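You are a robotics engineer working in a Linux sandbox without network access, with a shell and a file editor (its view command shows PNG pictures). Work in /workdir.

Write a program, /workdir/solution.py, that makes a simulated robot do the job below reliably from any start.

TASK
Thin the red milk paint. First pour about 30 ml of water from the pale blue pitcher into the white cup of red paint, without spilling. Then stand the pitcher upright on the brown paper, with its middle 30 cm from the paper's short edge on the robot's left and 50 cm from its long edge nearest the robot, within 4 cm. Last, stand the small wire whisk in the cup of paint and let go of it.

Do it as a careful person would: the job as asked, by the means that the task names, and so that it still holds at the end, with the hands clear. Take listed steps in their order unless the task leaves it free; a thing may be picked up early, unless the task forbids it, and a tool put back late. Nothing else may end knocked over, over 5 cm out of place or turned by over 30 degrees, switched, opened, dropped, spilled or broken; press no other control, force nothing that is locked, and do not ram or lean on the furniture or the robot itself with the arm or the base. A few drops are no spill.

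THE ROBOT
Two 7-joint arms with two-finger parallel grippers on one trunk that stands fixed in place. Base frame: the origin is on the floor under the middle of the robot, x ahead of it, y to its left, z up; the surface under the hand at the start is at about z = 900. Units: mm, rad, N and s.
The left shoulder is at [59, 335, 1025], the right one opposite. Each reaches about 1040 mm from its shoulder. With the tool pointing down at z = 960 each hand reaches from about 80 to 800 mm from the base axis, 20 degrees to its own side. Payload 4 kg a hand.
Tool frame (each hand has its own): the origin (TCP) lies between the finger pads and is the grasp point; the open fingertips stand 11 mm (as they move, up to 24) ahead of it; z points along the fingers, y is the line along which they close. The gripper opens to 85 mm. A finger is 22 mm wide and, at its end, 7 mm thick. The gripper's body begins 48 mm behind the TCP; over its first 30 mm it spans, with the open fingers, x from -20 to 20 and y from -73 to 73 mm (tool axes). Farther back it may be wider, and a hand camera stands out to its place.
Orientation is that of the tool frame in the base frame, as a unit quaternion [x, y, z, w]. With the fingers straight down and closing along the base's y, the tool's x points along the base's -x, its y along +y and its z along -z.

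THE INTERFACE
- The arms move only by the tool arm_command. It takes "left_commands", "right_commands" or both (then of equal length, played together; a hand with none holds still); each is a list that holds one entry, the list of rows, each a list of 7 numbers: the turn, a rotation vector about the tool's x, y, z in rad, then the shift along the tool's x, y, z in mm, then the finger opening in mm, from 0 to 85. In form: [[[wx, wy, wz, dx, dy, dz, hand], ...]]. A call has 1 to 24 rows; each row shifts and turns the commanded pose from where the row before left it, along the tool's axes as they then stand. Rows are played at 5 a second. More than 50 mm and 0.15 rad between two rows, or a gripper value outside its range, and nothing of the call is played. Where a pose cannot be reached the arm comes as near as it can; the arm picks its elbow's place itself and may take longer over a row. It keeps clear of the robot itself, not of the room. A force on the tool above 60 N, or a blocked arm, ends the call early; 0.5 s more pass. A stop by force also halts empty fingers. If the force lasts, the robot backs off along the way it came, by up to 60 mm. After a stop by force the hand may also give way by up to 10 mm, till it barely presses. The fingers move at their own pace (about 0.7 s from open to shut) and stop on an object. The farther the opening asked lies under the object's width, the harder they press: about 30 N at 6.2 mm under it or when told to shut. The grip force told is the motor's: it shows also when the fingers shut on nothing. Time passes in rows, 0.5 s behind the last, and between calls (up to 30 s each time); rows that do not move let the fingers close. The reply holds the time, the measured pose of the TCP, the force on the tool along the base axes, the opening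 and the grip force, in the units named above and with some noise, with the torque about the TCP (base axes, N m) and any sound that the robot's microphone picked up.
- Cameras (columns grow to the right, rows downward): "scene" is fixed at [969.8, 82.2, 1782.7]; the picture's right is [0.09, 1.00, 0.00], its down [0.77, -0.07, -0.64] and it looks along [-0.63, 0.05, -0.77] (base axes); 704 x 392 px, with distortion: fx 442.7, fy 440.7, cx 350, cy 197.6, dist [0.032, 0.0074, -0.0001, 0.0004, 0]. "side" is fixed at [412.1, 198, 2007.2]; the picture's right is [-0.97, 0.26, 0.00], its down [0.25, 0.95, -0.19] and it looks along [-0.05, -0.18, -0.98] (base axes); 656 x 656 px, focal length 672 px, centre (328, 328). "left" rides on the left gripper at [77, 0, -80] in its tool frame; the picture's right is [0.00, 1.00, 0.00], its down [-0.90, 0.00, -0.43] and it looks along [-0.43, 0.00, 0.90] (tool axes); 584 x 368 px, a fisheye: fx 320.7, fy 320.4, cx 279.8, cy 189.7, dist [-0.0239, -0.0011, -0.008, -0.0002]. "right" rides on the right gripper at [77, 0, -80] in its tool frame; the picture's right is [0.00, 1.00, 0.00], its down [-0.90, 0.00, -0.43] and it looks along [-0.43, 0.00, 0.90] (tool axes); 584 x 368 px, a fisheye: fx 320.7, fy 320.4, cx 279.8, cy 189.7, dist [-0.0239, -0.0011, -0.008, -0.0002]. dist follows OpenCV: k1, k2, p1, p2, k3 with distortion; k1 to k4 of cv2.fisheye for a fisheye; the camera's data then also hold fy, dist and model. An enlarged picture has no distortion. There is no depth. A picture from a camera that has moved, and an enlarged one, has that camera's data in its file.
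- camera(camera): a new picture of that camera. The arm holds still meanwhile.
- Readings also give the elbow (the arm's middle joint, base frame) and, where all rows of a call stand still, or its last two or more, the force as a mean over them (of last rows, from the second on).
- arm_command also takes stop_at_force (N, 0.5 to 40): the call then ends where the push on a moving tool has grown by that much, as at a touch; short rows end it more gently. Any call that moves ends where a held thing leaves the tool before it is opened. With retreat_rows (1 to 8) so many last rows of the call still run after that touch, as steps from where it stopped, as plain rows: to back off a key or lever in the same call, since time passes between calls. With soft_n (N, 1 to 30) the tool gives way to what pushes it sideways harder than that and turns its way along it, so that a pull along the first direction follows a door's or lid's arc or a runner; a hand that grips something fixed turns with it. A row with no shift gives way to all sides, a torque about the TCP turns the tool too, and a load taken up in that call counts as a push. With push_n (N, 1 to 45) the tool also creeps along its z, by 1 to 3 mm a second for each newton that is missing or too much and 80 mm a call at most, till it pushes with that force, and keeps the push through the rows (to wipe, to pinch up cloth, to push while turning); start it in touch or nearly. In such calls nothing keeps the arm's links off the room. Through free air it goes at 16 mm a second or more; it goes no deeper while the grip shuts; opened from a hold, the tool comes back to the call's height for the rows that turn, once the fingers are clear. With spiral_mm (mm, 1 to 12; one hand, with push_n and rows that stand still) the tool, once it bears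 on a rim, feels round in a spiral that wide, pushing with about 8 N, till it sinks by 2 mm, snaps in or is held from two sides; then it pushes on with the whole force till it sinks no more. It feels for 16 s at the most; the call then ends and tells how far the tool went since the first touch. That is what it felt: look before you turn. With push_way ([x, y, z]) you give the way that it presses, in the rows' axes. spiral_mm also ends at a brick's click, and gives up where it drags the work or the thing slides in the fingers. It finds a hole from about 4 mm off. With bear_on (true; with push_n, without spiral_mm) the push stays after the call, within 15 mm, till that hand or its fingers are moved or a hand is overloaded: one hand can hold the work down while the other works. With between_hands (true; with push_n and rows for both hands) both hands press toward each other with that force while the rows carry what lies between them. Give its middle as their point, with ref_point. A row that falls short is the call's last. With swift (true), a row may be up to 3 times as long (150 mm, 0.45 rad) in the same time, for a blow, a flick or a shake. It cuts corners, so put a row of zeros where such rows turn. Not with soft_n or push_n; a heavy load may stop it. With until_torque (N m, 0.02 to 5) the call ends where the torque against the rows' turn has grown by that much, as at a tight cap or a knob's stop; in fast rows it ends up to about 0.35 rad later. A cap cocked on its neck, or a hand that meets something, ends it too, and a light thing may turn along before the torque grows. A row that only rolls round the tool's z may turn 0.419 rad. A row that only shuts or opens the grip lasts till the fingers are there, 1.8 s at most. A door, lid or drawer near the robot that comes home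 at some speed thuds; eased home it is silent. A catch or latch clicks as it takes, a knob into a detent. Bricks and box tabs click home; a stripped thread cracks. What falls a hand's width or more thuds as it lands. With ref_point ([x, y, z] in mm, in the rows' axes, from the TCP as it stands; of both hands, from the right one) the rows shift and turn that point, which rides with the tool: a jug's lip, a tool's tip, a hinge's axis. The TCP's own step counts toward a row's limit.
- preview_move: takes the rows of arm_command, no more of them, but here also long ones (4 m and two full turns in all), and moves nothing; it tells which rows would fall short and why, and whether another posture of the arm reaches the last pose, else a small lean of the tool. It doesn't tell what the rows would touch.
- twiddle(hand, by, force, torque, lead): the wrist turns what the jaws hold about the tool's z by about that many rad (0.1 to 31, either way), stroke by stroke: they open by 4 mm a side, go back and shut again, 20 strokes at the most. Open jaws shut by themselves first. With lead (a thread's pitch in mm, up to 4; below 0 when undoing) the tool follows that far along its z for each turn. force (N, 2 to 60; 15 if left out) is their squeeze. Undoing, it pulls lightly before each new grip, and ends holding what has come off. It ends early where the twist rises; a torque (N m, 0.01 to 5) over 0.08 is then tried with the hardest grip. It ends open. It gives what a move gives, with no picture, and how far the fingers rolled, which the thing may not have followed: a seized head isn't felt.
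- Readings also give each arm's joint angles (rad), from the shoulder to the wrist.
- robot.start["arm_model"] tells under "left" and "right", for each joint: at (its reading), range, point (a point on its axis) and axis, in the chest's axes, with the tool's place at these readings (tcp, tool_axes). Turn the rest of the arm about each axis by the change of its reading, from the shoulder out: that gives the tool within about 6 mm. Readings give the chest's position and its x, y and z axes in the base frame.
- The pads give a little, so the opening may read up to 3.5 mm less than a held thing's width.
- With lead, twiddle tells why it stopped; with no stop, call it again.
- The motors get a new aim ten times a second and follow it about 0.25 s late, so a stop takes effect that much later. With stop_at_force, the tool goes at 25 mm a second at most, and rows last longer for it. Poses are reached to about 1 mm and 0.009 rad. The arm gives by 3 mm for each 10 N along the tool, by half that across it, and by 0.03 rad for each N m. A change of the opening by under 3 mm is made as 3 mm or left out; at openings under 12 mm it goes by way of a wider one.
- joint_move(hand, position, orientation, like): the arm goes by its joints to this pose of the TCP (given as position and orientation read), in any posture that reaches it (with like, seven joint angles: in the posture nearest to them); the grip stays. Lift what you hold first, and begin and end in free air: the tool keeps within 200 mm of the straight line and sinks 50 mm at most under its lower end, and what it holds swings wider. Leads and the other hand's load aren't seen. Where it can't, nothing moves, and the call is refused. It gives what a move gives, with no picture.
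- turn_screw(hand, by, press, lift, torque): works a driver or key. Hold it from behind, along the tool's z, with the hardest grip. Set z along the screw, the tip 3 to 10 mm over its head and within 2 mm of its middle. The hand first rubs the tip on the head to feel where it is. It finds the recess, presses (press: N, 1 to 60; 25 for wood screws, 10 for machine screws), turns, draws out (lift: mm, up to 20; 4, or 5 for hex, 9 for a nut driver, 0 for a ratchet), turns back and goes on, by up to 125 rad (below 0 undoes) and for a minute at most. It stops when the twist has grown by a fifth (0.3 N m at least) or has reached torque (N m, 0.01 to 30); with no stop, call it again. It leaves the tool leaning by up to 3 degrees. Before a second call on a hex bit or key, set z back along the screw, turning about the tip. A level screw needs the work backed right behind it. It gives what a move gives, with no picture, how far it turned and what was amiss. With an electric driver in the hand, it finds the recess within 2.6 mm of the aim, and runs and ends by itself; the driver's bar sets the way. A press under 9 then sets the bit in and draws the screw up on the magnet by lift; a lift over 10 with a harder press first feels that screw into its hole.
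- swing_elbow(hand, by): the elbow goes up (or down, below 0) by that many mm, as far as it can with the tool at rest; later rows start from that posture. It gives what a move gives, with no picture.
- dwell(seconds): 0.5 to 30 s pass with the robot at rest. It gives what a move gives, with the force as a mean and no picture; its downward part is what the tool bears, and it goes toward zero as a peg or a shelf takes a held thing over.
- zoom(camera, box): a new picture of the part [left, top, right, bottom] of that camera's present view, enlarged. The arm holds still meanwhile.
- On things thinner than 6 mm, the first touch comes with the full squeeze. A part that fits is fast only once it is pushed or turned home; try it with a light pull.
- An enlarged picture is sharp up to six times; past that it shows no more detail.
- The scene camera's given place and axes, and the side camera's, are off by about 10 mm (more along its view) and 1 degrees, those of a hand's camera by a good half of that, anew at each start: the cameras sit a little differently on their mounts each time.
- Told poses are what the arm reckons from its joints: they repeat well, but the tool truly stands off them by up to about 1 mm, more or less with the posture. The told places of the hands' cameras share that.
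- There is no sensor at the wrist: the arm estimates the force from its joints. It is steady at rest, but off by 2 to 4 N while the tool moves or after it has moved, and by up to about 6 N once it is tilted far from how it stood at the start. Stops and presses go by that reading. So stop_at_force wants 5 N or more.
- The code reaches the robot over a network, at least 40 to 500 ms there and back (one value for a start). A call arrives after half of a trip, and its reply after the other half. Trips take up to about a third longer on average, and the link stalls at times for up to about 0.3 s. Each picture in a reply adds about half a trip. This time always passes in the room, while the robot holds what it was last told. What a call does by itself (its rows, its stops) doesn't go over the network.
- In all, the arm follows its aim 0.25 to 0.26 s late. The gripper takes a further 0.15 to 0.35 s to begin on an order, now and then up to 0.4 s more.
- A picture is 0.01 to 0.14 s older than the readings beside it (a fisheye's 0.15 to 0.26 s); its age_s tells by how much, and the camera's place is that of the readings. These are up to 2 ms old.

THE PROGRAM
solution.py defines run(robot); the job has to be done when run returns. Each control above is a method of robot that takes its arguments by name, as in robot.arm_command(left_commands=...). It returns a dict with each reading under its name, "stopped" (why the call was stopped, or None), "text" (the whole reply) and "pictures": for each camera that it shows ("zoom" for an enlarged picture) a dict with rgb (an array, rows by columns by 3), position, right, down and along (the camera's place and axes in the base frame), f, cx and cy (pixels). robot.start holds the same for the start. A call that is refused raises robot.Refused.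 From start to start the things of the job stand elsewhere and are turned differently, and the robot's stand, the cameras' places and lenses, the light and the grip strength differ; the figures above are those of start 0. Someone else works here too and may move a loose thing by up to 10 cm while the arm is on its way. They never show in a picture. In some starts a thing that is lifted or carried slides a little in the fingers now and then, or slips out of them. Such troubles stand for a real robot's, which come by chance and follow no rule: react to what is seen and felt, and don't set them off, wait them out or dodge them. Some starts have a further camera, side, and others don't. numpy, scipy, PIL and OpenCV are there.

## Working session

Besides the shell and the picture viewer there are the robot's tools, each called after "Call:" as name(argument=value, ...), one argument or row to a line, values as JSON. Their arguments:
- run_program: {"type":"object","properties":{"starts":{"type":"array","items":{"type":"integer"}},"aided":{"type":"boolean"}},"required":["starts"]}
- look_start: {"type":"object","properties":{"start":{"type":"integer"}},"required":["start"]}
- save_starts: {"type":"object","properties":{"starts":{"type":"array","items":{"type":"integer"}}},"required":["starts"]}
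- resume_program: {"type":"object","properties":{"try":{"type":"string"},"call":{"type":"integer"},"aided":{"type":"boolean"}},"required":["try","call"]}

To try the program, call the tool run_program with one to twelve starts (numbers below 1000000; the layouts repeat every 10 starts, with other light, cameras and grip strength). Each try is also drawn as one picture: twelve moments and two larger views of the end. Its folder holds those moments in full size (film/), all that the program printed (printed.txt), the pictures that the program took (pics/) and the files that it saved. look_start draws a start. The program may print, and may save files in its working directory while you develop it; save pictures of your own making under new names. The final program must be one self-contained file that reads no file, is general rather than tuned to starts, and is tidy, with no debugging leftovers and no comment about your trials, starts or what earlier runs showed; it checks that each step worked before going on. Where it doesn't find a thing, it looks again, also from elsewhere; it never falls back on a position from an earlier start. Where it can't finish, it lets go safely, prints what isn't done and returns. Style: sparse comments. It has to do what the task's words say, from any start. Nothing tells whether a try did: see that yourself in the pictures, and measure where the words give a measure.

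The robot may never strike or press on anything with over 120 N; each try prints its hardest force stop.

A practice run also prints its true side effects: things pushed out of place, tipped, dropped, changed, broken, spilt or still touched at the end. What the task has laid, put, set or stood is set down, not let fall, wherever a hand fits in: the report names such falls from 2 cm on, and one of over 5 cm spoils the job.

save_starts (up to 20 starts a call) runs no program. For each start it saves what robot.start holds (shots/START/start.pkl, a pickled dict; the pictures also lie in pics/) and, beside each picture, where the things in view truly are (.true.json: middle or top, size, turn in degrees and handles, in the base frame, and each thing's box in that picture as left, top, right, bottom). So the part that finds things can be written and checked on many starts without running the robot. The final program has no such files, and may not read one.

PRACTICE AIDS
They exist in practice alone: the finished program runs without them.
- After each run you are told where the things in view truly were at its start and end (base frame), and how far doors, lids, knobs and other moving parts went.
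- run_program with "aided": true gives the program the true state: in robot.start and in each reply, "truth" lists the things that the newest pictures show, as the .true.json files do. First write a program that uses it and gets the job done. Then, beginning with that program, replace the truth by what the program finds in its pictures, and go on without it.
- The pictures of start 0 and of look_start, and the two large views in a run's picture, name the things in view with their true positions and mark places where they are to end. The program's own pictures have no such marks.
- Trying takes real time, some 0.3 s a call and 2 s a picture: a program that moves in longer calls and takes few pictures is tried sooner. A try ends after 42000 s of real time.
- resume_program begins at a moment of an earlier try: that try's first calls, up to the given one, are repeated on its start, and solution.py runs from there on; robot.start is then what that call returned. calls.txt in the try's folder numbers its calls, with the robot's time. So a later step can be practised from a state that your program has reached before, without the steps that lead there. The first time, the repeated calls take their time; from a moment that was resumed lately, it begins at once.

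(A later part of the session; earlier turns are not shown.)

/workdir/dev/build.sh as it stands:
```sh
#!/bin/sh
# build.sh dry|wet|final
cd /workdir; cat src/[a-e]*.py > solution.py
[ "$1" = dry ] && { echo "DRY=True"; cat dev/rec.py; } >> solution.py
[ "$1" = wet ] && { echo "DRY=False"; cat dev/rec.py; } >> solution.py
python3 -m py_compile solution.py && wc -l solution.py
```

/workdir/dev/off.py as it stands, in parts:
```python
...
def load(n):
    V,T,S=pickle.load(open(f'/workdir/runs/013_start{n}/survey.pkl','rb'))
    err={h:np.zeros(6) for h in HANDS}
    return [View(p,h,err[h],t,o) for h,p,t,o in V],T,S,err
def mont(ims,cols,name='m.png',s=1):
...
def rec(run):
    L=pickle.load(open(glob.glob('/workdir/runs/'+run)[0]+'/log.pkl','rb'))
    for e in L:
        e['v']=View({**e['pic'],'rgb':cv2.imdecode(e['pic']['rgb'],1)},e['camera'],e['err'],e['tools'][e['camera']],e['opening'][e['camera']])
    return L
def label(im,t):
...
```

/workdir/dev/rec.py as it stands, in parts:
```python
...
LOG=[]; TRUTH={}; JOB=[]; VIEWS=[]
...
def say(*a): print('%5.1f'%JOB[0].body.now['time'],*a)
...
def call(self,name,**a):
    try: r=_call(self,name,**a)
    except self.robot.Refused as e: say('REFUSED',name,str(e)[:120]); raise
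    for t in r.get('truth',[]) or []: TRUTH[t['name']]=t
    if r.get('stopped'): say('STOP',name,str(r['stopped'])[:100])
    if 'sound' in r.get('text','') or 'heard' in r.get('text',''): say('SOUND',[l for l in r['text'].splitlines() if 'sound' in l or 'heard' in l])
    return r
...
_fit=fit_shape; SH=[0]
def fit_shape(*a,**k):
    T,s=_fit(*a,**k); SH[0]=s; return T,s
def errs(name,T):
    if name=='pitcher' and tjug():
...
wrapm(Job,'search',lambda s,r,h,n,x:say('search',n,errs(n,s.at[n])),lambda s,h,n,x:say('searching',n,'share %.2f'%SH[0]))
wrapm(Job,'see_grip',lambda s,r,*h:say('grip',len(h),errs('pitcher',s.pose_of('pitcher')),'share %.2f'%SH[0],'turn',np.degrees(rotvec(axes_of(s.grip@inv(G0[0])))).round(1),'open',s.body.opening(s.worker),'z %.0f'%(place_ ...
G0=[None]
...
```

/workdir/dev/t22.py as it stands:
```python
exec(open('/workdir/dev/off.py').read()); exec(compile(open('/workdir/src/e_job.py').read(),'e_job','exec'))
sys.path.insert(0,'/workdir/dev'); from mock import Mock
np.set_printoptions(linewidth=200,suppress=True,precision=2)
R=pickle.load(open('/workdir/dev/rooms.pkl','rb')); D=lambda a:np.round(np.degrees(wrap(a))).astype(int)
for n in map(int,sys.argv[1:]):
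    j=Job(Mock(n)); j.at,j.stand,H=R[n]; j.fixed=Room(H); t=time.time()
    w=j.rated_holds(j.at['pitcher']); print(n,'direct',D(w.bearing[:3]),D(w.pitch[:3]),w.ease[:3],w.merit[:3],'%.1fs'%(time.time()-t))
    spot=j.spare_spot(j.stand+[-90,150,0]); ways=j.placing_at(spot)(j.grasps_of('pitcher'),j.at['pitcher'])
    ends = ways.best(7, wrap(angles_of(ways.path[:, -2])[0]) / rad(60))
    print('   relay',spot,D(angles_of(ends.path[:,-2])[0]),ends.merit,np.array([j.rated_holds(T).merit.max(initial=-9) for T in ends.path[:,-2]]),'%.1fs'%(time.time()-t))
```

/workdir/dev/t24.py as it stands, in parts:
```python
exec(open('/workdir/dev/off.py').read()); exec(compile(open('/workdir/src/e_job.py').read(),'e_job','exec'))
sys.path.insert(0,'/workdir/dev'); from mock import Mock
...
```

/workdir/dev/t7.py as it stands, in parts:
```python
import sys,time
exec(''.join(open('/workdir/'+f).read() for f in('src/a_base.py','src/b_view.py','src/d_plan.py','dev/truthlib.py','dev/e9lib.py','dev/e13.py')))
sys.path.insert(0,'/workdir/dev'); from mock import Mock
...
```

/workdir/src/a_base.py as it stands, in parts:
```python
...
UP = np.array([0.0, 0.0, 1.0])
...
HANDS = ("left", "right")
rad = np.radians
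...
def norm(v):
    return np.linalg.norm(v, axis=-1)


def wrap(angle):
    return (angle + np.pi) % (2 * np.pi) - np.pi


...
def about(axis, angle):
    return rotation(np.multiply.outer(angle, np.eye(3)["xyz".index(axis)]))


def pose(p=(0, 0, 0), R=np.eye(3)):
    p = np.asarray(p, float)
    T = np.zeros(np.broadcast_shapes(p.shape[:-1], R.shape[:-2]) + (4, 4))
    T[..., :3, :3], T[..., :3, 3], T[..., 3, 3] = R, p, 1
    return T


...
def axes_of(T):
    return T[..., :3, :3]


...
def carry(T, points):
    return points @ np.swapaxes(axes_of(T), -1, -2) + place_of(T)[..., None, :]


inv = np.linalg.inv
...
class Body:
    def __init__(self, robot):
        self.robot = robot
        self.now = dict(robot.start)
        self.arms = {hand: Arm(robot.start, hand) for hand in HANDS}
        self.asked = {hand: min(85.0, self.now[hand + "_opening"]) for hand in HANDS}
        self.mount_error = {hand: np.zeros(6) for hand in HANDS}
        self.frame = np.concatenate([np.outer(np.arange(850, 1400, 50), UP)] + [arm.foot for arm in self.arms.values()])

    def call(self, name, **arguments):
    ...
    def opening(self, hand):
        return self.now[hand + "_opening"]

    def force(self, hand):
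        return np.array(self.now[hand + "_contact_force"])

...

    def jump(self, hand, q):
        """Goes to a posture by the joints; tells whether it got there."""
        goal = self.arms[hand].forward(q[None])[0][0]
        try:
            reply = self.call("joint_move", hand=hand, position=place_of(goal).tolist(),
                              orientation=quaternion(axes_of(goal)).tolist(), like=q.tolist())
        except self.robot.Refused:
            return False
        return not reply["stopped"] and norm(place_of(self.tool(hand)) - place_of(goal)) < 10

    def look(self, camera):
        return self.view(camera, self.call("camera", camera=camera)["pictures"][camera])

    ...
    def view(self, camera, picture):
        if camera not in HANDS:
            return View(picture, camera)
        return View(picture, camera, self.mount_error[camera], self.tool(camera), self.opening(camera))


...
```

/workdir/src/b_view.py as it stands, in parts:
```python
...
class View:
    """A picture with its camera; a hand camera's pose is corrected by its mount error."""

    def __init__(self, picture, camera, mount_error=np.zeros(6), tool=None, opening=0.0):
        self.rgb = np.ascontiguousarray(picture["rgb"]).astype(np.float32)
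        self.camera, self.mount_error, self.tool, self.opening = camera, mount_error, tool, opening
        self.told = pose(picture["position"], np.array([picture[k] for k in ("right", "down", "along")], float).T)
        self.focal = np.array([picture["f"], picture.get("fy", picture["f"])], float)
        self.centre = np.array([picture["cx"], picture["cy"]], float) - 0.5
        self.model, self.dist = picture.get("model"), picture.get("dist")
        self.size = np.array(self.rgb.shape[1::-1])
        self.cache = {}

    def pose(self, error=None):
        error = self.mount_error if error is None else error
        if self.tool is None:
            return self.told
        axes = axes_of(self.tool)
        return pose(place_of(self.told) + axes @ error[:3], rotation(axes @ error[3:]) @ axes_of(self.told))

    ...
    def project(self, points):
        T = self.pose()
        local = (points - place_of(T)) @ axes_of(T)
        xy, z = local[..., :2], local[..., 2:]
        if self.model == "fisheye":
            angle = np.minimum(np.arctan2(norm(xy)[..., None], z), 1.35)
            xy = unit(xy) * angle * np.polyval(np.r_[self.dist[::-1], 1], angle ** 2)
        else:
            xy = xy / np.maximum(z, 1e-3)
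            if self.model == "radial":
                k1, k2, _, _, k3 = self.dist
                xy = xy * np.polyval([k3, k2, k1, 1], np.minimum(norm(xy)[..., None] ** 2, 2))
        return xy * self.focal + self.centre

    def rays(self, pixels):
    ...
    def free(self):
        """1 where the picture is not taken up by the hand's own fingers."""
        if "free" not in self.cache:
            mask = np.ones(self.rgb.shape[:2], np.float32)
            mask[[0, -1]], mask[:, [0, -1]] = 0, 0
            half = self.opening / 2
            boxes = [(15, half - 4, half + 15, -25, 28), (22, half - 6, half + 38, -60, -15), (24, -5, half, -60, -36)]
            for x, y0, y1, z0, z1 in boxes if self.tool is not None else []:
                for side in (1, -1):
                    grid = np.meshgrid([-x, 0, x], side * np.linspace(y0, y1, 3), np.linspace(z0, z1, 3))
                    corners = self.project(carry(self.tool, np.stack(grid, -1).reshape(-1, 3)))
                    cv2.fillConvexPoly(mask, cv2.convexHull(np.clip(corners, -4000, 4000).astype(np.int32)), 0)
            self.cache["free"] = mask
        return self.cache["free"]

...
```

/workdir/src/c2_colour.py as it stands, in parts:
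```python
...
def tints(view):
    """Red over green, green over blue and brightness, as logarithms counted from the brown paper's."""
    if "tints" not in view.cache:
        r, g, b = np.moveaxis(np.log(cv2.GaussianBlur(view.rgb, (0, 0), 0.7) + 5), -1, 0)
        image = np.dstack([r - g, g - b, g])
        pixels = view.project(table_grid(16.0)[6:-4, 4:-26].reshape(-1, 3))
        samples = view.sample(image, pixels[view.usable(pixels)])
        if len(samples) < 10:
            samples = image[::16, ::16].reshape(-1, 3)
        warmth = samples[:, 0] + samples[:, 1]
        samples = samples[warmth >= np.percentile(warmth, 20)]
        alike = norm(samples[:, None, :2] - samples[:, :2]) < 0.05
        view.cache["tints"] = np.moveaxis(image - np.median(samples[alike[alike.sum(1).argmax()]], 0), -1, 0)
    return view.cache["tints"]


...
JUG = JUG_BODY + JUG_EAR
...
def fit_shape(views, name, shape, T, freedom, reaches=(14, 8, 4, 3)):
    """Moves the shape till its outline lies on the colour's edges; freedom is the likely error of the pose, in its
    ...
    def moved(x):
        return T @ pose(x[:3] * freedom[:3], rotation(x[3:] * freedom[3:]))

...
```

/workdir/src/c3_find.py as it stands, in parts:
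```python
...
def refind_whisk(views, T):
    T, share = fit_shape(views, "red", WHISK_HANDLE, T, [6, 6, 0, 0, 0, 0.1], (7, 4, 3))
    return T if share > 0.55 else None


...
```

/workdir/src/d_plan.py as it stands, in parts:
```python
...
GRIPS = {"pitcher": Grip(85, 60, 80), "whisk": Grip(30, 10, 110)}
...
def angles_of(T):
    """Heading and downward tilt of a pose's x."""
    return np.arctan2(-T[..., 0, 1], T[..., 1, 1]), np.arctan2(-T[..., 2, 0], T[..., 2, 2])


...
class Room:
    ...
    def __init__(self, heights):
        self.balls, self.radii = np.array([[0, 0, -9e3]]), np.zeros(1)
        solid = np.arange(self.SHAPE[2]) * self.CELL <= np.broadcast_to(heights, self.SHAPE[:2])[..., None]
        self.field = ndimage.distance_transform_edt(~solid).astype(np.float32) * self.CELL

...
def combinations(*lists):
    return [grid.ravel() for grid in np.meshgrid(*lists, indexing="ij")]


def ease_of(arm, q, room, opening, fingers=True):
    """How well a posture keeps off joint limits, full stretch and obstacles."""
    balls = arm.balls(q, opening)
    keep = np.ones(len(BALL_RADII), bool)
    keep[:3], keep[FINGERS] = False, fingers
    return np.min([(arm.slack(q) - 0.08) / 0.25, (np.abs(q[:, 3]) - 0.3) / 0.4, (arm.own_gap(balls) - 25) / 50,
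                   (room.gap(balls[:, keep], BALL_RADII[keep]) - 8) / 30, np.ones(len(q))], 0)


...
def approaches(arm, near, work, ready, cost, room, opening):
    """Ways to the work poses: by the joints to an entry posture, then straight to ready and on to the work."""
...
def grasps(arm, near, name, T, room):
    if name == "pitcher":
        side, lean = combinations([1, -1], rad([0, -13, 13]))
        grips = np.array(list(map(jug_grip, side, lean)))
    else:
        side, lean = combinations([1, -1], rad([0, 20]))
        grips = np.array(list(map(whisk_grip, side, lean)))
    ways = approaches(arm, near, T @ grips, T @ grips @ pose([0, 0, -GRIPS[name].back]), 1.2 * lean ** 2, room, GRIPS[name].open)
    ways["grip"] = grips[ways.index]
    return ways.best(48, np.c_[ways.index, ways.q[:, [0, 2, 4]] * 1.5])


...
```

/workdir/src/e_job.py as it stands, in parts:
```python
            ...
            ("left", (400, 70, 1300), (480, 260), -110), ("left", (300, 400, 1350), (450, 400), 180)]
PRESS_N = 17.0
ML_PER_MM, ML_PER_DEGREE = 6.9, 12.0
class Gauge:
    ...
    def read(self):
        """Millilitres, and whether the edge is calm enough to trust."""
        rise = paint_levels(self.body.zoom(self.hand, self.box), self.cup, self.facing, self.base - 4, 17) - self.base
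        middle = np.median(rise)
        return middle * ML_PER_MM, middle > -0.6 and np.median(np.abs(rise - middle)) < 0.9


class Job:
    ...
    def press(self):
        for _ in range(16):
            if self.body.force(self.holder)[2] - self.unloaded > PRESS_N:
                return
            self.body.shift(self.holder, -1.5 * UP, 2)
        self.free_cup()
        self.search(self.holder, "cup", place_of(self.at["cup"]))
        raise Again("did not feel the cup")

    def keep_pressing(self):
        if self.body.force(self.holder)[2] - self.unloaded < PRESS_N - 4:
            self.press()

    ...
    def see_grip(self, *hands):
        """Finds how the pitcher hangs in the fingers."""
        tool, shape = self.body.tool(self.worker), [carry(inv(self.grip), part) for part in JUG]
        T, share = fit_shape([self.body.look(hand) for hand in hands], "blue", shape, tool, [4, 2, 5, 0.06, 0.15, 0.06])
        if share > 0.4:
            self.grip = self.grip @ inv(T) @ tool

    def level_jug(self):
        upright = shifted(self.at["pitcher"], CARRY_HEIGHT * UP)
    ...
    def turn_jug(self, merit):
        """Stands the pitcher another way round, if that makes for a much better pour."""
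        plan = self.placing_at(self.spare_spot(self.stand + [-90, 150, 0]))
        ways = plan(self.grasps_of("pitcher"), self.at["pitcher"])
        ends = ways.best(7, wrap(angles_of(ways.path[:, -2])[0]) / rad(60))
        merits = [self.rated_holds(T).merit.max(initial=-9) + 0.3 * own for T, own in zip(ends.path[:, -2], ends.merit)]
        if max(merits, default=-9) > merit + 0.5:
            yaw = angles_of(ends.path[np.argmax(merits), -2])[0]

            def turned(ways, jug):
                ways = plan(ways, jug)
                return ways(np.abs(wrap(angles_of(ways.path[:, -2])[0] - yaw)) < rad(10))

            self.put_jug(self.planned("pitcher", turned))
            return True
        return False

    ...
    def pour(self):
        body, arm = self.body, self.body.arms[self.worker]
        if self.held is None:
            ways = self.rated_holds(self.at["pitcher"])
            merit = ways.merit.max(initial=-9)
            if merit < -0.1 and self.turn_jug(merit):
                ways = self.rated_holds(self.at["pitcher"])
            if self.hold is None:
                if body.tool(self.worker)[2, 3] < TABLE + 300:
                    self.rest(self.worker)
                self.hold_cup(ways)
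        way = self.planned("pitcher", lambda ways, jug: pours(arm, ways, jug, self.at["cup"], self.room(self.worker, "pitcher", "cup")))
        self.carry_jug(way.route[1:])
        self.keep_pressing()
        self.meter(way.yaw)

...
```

```bash
cd /workdir; python - <<'E'
import re
def sub(f,a,b,n=1):
    s=open(f).read(); assert s.count(a)>=1,(f,a); open(f,'w').write(s.replace(a,b) if n==0 else s.replace(a,b,n))
# paper tint memory
sub('src/b_view.py','''    def __init__(self, picture, camera, mount_error=np.zeros(6), tool=None, opening=0.0):
        self.rgb = np.ascontiguousarray(picture["rgb"]).astype(np.float32)
        self.camera, self.mount_error, self.tool, self.opening = camera, mount_error, tool, opening
''','''    def __init__(self, picture, camera, mount_error, tool, opening, paper_tints):
        self.rgb = np.ascontiguousarray(picture["rgb"]).astype(np.float32)
        self.camera, self.mount_error, self.tool, self.opening = camera, mount_error, tool, opening
        self.paper_tints = paper_tints
''')
sub('src/b_view.py','''"""A picture with its camera; a hand camera's pose is corrected by its mount error."""''','''"""A picture from a hand's camera, whose pose is corrected by its mount error."""''')
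sub('src/b_view.py','''        if self.tool is None:
            return self.told
''','')
sub('src/b_view.py','''        else:
            xy = xy / np.maximum(z, 1e-3)
            if self.model == "radial":
                k1, k2, _, _, k3 = self.dist
                xy = xy * np.polyval([k3, k2, k1, 1], np.minimum(norm(xy)[..., None] ** 2, 2))
''','''        else:
            xy = xy / np.maximum(z, 1e-3)
            if self.model == "radial":
                k1, k2, _, _, k3 = self.dist
                xy = xy * np.polyval([k3, k2, k1, 1], np.minimum(norm(xy)[..., None] ** 2, 2))
''')
sub('src/b_view.py','in boxes if self.tool is not None else []:','in boxes:')
sub('src/a_base.py','''        if camera not in HANDS:
            return View(picture, camera)
        return View(picture, camera, self.mount_error[camera], self.tool(camera), self.opening(camera))''','''        return View(picture, camera, self.mount_error[camera], self.tool(camera), self.opening(camera), self.paper_tints[camera])''')
sub('src/a_base.py','''        self.mount_error = {hand: np.zeros(6) for hand in HANDS}
''','''        self.mount_error = {hand: np.zeros(6) for hand in HANDS}
        self.paper_tints = {hand: [] for hand in HANDS}
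''')
sub('src/c2_colour.py','''        alike = norm(samples[:, None, :2] - samples[:, :2]) < 0.05
        view.cache["tints"] = np.moveaxis(image - np.median(samples[alike[alike.sum(1).argmax()]], 0), -1, 0)
''','''        if len(view.paper_tints) >= 4:
            usual = np.median(view.paper_tints[:4], 0)
            samples = np.r_[samples[norm(samples[:, :2] - usual[:2]) < 0.08], [usual] * 20]
        alike = norm(samples[:, None, :2] - samples[:, :2]) < 0.05
        view.paper_tints.append(np.median(samples[alike[alike.sum(1).argmax()]], 0))
        view.cache["tints"] = np.moveaxis(image - view.paper_tints[-1], -1, 0)
''')
sub('dev/off.py',"return [View(p,h,err[h],t,o) for h,p,t,o in V],T,S,err","P={h:[] for h in HANDS}\n    return [View(p,h,err[h],t,o,P[h]) for h,p,t,o in V],T,S,err")
sub('dev/off.py',"    for e in L:\n","    P={h:[] for h in HANDS}\n    for e in L:\n")
sub('dev/off.py',"e['opening'][e['camera']])\n","e['opening'][e['camera']],P[e['camera']])\n    for e in L[:9]: tints(e['v'])\n")
# leans
sub('src/d_plan.py','''        side, lean = combinations([1, -1], rad([0, -13, 13]))
        grips = np.array(list(map(jug_grip, side, lean)))
    else:
        side, lean = combinations([1, -1], rad([0, 20]))
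        grips = np.array(list(map(whisk_grip, side, lean)))
    ways = approaches(arm, near, T @ grips, T @ grips @ pose([0, 0, -GRIPS[name].back]), 1.2 * lean ** 2, room, GRIPS[name].open)
''','''        side, lean = combinations([1, -1], rad([0, -13, 13, -19, 19]))
        grips, cost = np.array(list(map(jug_grip, side, lean))), (lean / rad(22)) ** 4
    else:
        side, lean = combinations([1, -1], rad([0, 20]))
        grips, cost = np.array(list(map(whisk_grip, side, lean))), 1.2 * lean ** 2
    ways = approaches(arm, near, T @ grips, T @ grips @ pose([0, 0, -GRIPS[name].back]), cost, room, GRIPS[name].open)
''')
sub('src/d_plan.py','(np.abs(q[:, 3]) - 0.3) / 0.4','(np.abs(q[:, 3]) - 0.2) / 0.4')
sub('src/c3_find.py','''[6, 6, 0, 0, 0, 0.1], (7, 4, 3))
    return T if share > 0.55 else None''','''[6, 6, 0, 0, 0, 0.1], (7, 4, 3))
    return T if share > 0.42 else None''')
E
python -W ignore dev/t22.py 7 8; python - <<'E'
import json;d=json.load(open('/workdir/start0/pics/000_left.json'));print(d)
E
cat > dev/t25.py <<'E'
exec(open('/workdir/dev/off.py').read())
np.set_printoptions(linewidth=200,suppress=True,precision=1)
def err(e,T):
    t=e['truth']['pale blue pitcher']; yaw,tilt=angles_of(T); return '%s y%.1f t%.1f/%d'%(np.round((carry(T,np.array([[-19.6,0,78.]]))[0]-t['centre'])@about('z',yaw),1),np.degrees(wrap(yaw-rad(t['yaw']))),np.degrees(np.arccos(min(T[2,2],1))),t['tilt'])
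for run in sys.argv[1].split(','):
    L=rec(run); print(run)
    for i,e in enumerate(L):
        if e['tag']!='see_grip' or e['camera']!='left': continue
        tool=e['tools']['left']; shape=[carry(inv(e['grip']),p) for p in JUG]; out=[]; t=time.time()
        for sw in (0,-10,10):
            T,s=fit_shape([e['v']],'blue',shape,tool@pose(R=about('y',rad(sw))),[4,2,5,.06,.15,.06])
            out.append('%.2f %s'%(s,err(e,T@inv(e['grip']))))
        print(i,' | '.join(out),'%.1f'%(time.time()-t))
E
python -W ignore dev/t25.py 028_start2,028_start8
```

```text
7 direct [-60 -70 -70] [8 8 8] [1.   0.69 0.69] [-0.24 -0.44 -0.44] 3.7s
   relay [612.   260.32 900.  ] [-171  177 -147  141  -87  -27] [0.34 0.34 0.33 0.32 0.31 0.14] [ 0.17  0.17  0.08  0.19 -0.03 -0.53] 33.3s
8 direct [-70 -70 -70] [ 8  8 16] [0.91 0.91 1.  ] [-0.61 -0.61 -0.7 ] 3.2s
   relay [562.44 257.98 900.  ] [ -70  -94 -154  170  146  -22   86] [0.88 0.87 0.84 0.83 0.82 0.71 0.16] [-0.11 -0.21  0.02  0.06 -0.05 -0.51  0.11] 34.1s
{'position': [252.8, 553.1, 1299.8], 'right': [0.0001, 1.0, -0.0012], 'down': [0.9025, 0.0005, 0.4308], 'along': [0.4308, -0.0012, -0.9025], 'f': 320.7, 'cx': 279.8, 'cy': 189.7, 'fy': 320.4, 'dist': [-0.0239, -0.0011, -0.008, -0.0002], 'model': 'fisheye', 'age_s': 0.211}
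028_start2
13 0.80 [-0.9  1.   0.8] y0.7 t1.0/1 | 0.80 [-0.8  0.8  0.8] y0.8 t1.4/1 | 0.80 [-1.   1.1  0.9] y0.6 t0.9/1 0.3
14 0.83 [-0.5  0.7 -0.9] y1.8 t3.1/1 | 0.83 [-0.6  0.8 -1. ] y1.6 t3.0/1 | 0.84 [-0.5  0.8 -1. ] y1.8 t3.2/1 0.3
15 0.83 [-1.1 -0.4 -0.7] y1.6 t28.4/26 | 0.83 [-1.2 -0.4 -0.7] y1.5 t28.2/26 | 0.82 [-1.  -0.4 -0.7] y1.7 t28.4/26 0.3
16 0.82 [-1.1 -0.5 -0.2] y1.4 t37.9/36 | 0.81 [-1.  -0.6 -0.1] y1.3 t38.0/36 | 0.81 [-0.9 -0.5  0.1] y1.7 t38.0/36 0.3
17 0.81 [-0.7 -0.5  0.2] y1.7 t38.3/36 | 0.82 [-0.9 -0.5  0.1] y1.4 t38.1/36 | 0.82 [-0.7 -0.5  0.3] y1.9 t38.2/36 0.3
22 0.76 [-0.3 -0.5 -0. ] y1.6 t44.7/42 | 0.76 [-0.5 -0.5 -0. ] y1.3 t44.4/42 | 0.75 [-0.4 -0.5 -0. ] y1.6 t44.6/42 0.3
24 0.84 [-1.7  1.7 -1.9] y1.5 t21.2/18 | 0.83 [-1.6  1.5 -2. ] y1.5 t21.4/18 | 0.83 [-1.6  1.5 -2. ] y1.5 t21.4/18 0.3
25 0.86 [-1.5  1.5 -2. ] y1.9 t1.2/3 | 0.85 [-1.6  1.8 -2.2] y2.0 t1.6/3 | 0.86 [-1.5  1.7 -2.2] y2.0 t1.3/3 0.3
26 0.84 [-0.6  1.5 -2.4] y2.2 t1.4/2 | 0.84 [-0.8  2.3 -2.7] y2.1 t0.6/2 | 0.84 [-0.6  1.8 -2.7] y2.1 t1.1/2 0.3
028_start8
11 0.84 [-0.1 -1.1  2.7] y0.2 t1.3/1 | 0.83 [-0.1 -1.1  2.7] y0.2 t1.3/1 | 0.84 [-0.  -1.1  3. ] y0.1 t1.3/1 0.3
12 0.84 [ 1.  -1.7  2.7] y-0.5 t0.3/0 | 0.84 [ 1.  -1.7  2.5] y-0.4 t0.2/0 | 0.85 [ 1.  -1.7  2.7] y-0.4 t0.3/0 0.3
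13 0.84 [ 1.3 -2.1  1.4] y-0.5 t0.3/0 | 0.83 [ 1.3 -2.1  1.4] y-0.4 t0.3/0 | 0.84 [ 1.4 -2.1  1.9] y-0.6 t0.3/0 0.3
14 0.82 [ 1.7 -1.9  1.1] y0.3 t0.3/1 | 0.83 [ 1.7 -1.9  1.1] y0.3 t0.4/1 | 0.83 [ 1.7 -1.9  1.1] y0.3 t0.2/1 0.3
20 0.68 [-11.    4.1  -3.8] y-25.7 t23.0/14 | 0.72 [  1.4 -14.2 -72.5] y-11.1 t5.6/14 | 0.94 [1.2 1.1 2.7] y1.7 t14.9/14 0.4
21 0.59 [-16.4   5.6  -4.7] y-23.5 t18.2/26 | 0.38 [-19.2  17.2  11.3] y-27.9 t27.9/26 | 0.60 [-15.2   4.9  -8.1] y-13.9 t15.8/26 0.5
22 0.61 [-16.9   5.8  -7.5] y-18.6 t4.0/32 | 0.60 [-18.2   6.2  -7.7] y-31.0 t4.0/32 | 0.58 [-21.3   6.2 -16.3] y-24.1 t6.9/32 0.4
23 0.74 [-19.    6.3 -11. ] y-15.0 t3.7/39 | 0.74 [-18.2   6.  -10.1] y-15.3 t5.0/39 | 0.73 [-20.    6.4 -12.2] y-15.1 t2.0/39 0.3
24 0.71 [-19.6   6.3 -15.1] y-14.6 t0.5/35 | 0.71 [-19.3   6.4 -14.7] y-14.4 t0.3/35 | 0.70 [-19.6   6.2 -15. ] y-14.7 t0.6/35 0.3
25 0.69 [-18.8   5.7 -13.5] y-15.9 t2.2/35 | 0.69 [-15.9   5.6  -8.7] y-14.3 t4.1/35 | 0.66 [-20.1   6.4 -15.6] y-15.2 t1.7/35 0.3
32 0.83 [0.7 1.7 2.5] y0.5 t0.9/0 | 0.85 [1.  1.5 2.6] y0.6 t0.7/0 | 0.83 [0.6 1.8 2.7] y0.5 t1.2/0 0.3
33 0.82 [-0.1  2.5  3. ] y0.6 t3.0/1 | 0.82 [1.2 1.4 3.2] y1.3 t0.8/1 | 0.76 [-0.1  3.3  5.5] y1.6 t4.1/1 0.3
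34 0.66 [4.  3.2 6.6] y2.9 t31.9/32 | 0.69 [1.5 1.7 4.4] y-2.0 t29.9/32 | 0.70 [4.2 4.6 7.5] y5.3 t31.1/32 0.3
35 0.58 [0.5 1.6 2.8] y-0.5 t40.4/41 | 0.58 [-0.4  1.3  2. ] y-1.5 t39.7/41 | 0.57 [2.  2.8 4.9] y2.6 t40.5/41 0.3
36 0.61 [0.7 1.6 2.3] y-0.3 t41.3/41 | 0.62 [0.8 1.3 2. ] y-0.8 t41.8/41 | 0.61 [4.2 3.3 7.4] y5.2 t42.8/41 0.3
41 0.63 [1.4 2.1 2.7] y-0.6 t45.3/45 | 0.61 [2.2 1.4 2.2] y-1.3 t47.3/45 | 0.59 [1.1 2.7 3.8] y-0.1 t43.4/45 0.3
43 0.73 [0.8 2.  2.9] y0.4 t20.1/21 | 0.74 [0.9 1.2 2.3] y-0.3 t20.8/21 | 0.68 [1.8 2.8 4. ] y2.1 t21.3/21 0.3
44 0.81 [-0.1  2.3  3.1] y0.8 t1.2/1 | 0.82 [0.7 1.9 3.3] y1.1 t0.8/1 | 0.80 [-0.6  2.8  3.1] y0.6 t2.5/1 0.3
45 0.81 [-0.7  2.1  3.5] y0.5 t0.6/1 | 0.83 [-0.5  1.7  3.4] y0.4 t0.4/1 | 0.77 [-1.3  2.4  2.9] y0.0 t1.8/1 0.3
```

```bash
cd /workdir; python - <<'E'
import json,glob,collections
c=collections.Counter()
for f in glob.glob('shots/*/pics/*_left.json')+glob.glob('shots/*/pics/*_right.json'):
    d=json.load(open(f)); c[(d.get('model'),round(d['f']/20)*20,round(d['cx']/20)*20)]+=1
print(c)
def sub(f,a,b,n=1):
    s=open(f).read(); assert s.count(a)>=1,(f,a); open(f,'w').write(s.replace(a,b) if n==0 else s.replace(a,b,n))
sub('src/e_job.py','''        tool, shape = self.body.tool(self.worker), [carry(inv(self.grip), part) for part in JUG]
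        T, share = fit_shape([self.body.look(hand) for hand in hands], "blue", shape, tool, [4, 2, 5, 0.06, 0.15, 0.06])
        if share > 0.4:
''','''        tool, shape = self.body.tool(self.worker), [carry(inv(self.grip), part) for part in JUG]
        views, swings = [self.body.look(hand) for hand in hands], rad([0, -10, 10, -20, 20])
        fits = [fit_shape(views, "blue", shape, tool @ pose(R=about("y", swing)), [4, 2, 5, 0.06, 0.15, 0.06]) for swing in swings]
        T, share = fits[np.argmax([share for _, share in fits] - 0.45 * np.abs(swings))]
        if share > 0.5:
''')
sub('src/e_job.py','if max(merits, default=-9) > merit + 0.5:','if max(merits, default=-9) > merit + 0.35:')
sub('src/e_job.py','if merit < -0.1 and self.turn_jug(merit):','if merit < -0.05 and self.turn_jug(merit):')
sub('src/e_job.py','''            if self.body.force(self.holder)[2] - self.unloaded > PRESS_N:
                return
''','''            if self.body.force(self.holder)[2] - self.unloaded > PRESS_N - 2:
                return self.body.bear_down(self.holder, PRESS_N + self.unloaded)
''')
sub('src/e_job.py','PRESS_N = 17.0','PRESS_N = 19.0')
sub('src/e_job.py','< PRESS_N - 4:','< PRESS_N - 6:')
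sub('src/a_base.py','''    def jump(self, hand, q):''','''    def bear_down(self, hand, force):
        """The hand goes on pressing down till it is moved."""
        self.call("arm_command", **{hand + "_commands": [[[0, 0, 0, 0, 0, 0, self.asked[hand]]] * 4]},
                  push_n=float(force), push_way=(-UP @ axes_of(self.tool(hand))).tolist(), bear_on=True)

    def jump(self, hand, q):''')
# recorder
sub('dev/rec.py',"if r.get('stopped'): say('STOP',name,str(r['stopped'])[:100])","""if r.get('stopped'): say('STOP',name,str(r['stopped'])[:80])
    j=JOB[0]
    if j.hold is not None and j.unloaded is not None:
        f=self.force(j.holder)[2]-j.unloaded; z=self.tool(j.holder)[2,3]
        if abs(f-FL[0])>3 or abs(z-FL[1])>.7: say('Fz %.1f z %.1f'%(f,z),name,list(a)[-1]); FL[:]=f,z""")
sub('dev/rec.py',"LOG=[];","FL=[0,0]; LOG=[];")
sub('dev/rec.py',"""def fit_shape(*a,**k):
    T,s=_fit(*a,**k); SH[0]=s; return T,s""","""SS=[]
def fit_shape(*a,**k):
    T,s=_fit(*a,**k); SH[0]=s; SS.append(s); return T,s""")
sub('dev/rec.py',"""'share %.2f'%SH[0],'turn'""","""'sh',(np.array(SS[-5:])*100).astype(int),'turn'""")
E
dev/build.sh dry
```

```text
Counter({('fisheye', 320, 280): 56})
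1577 solution.py
```

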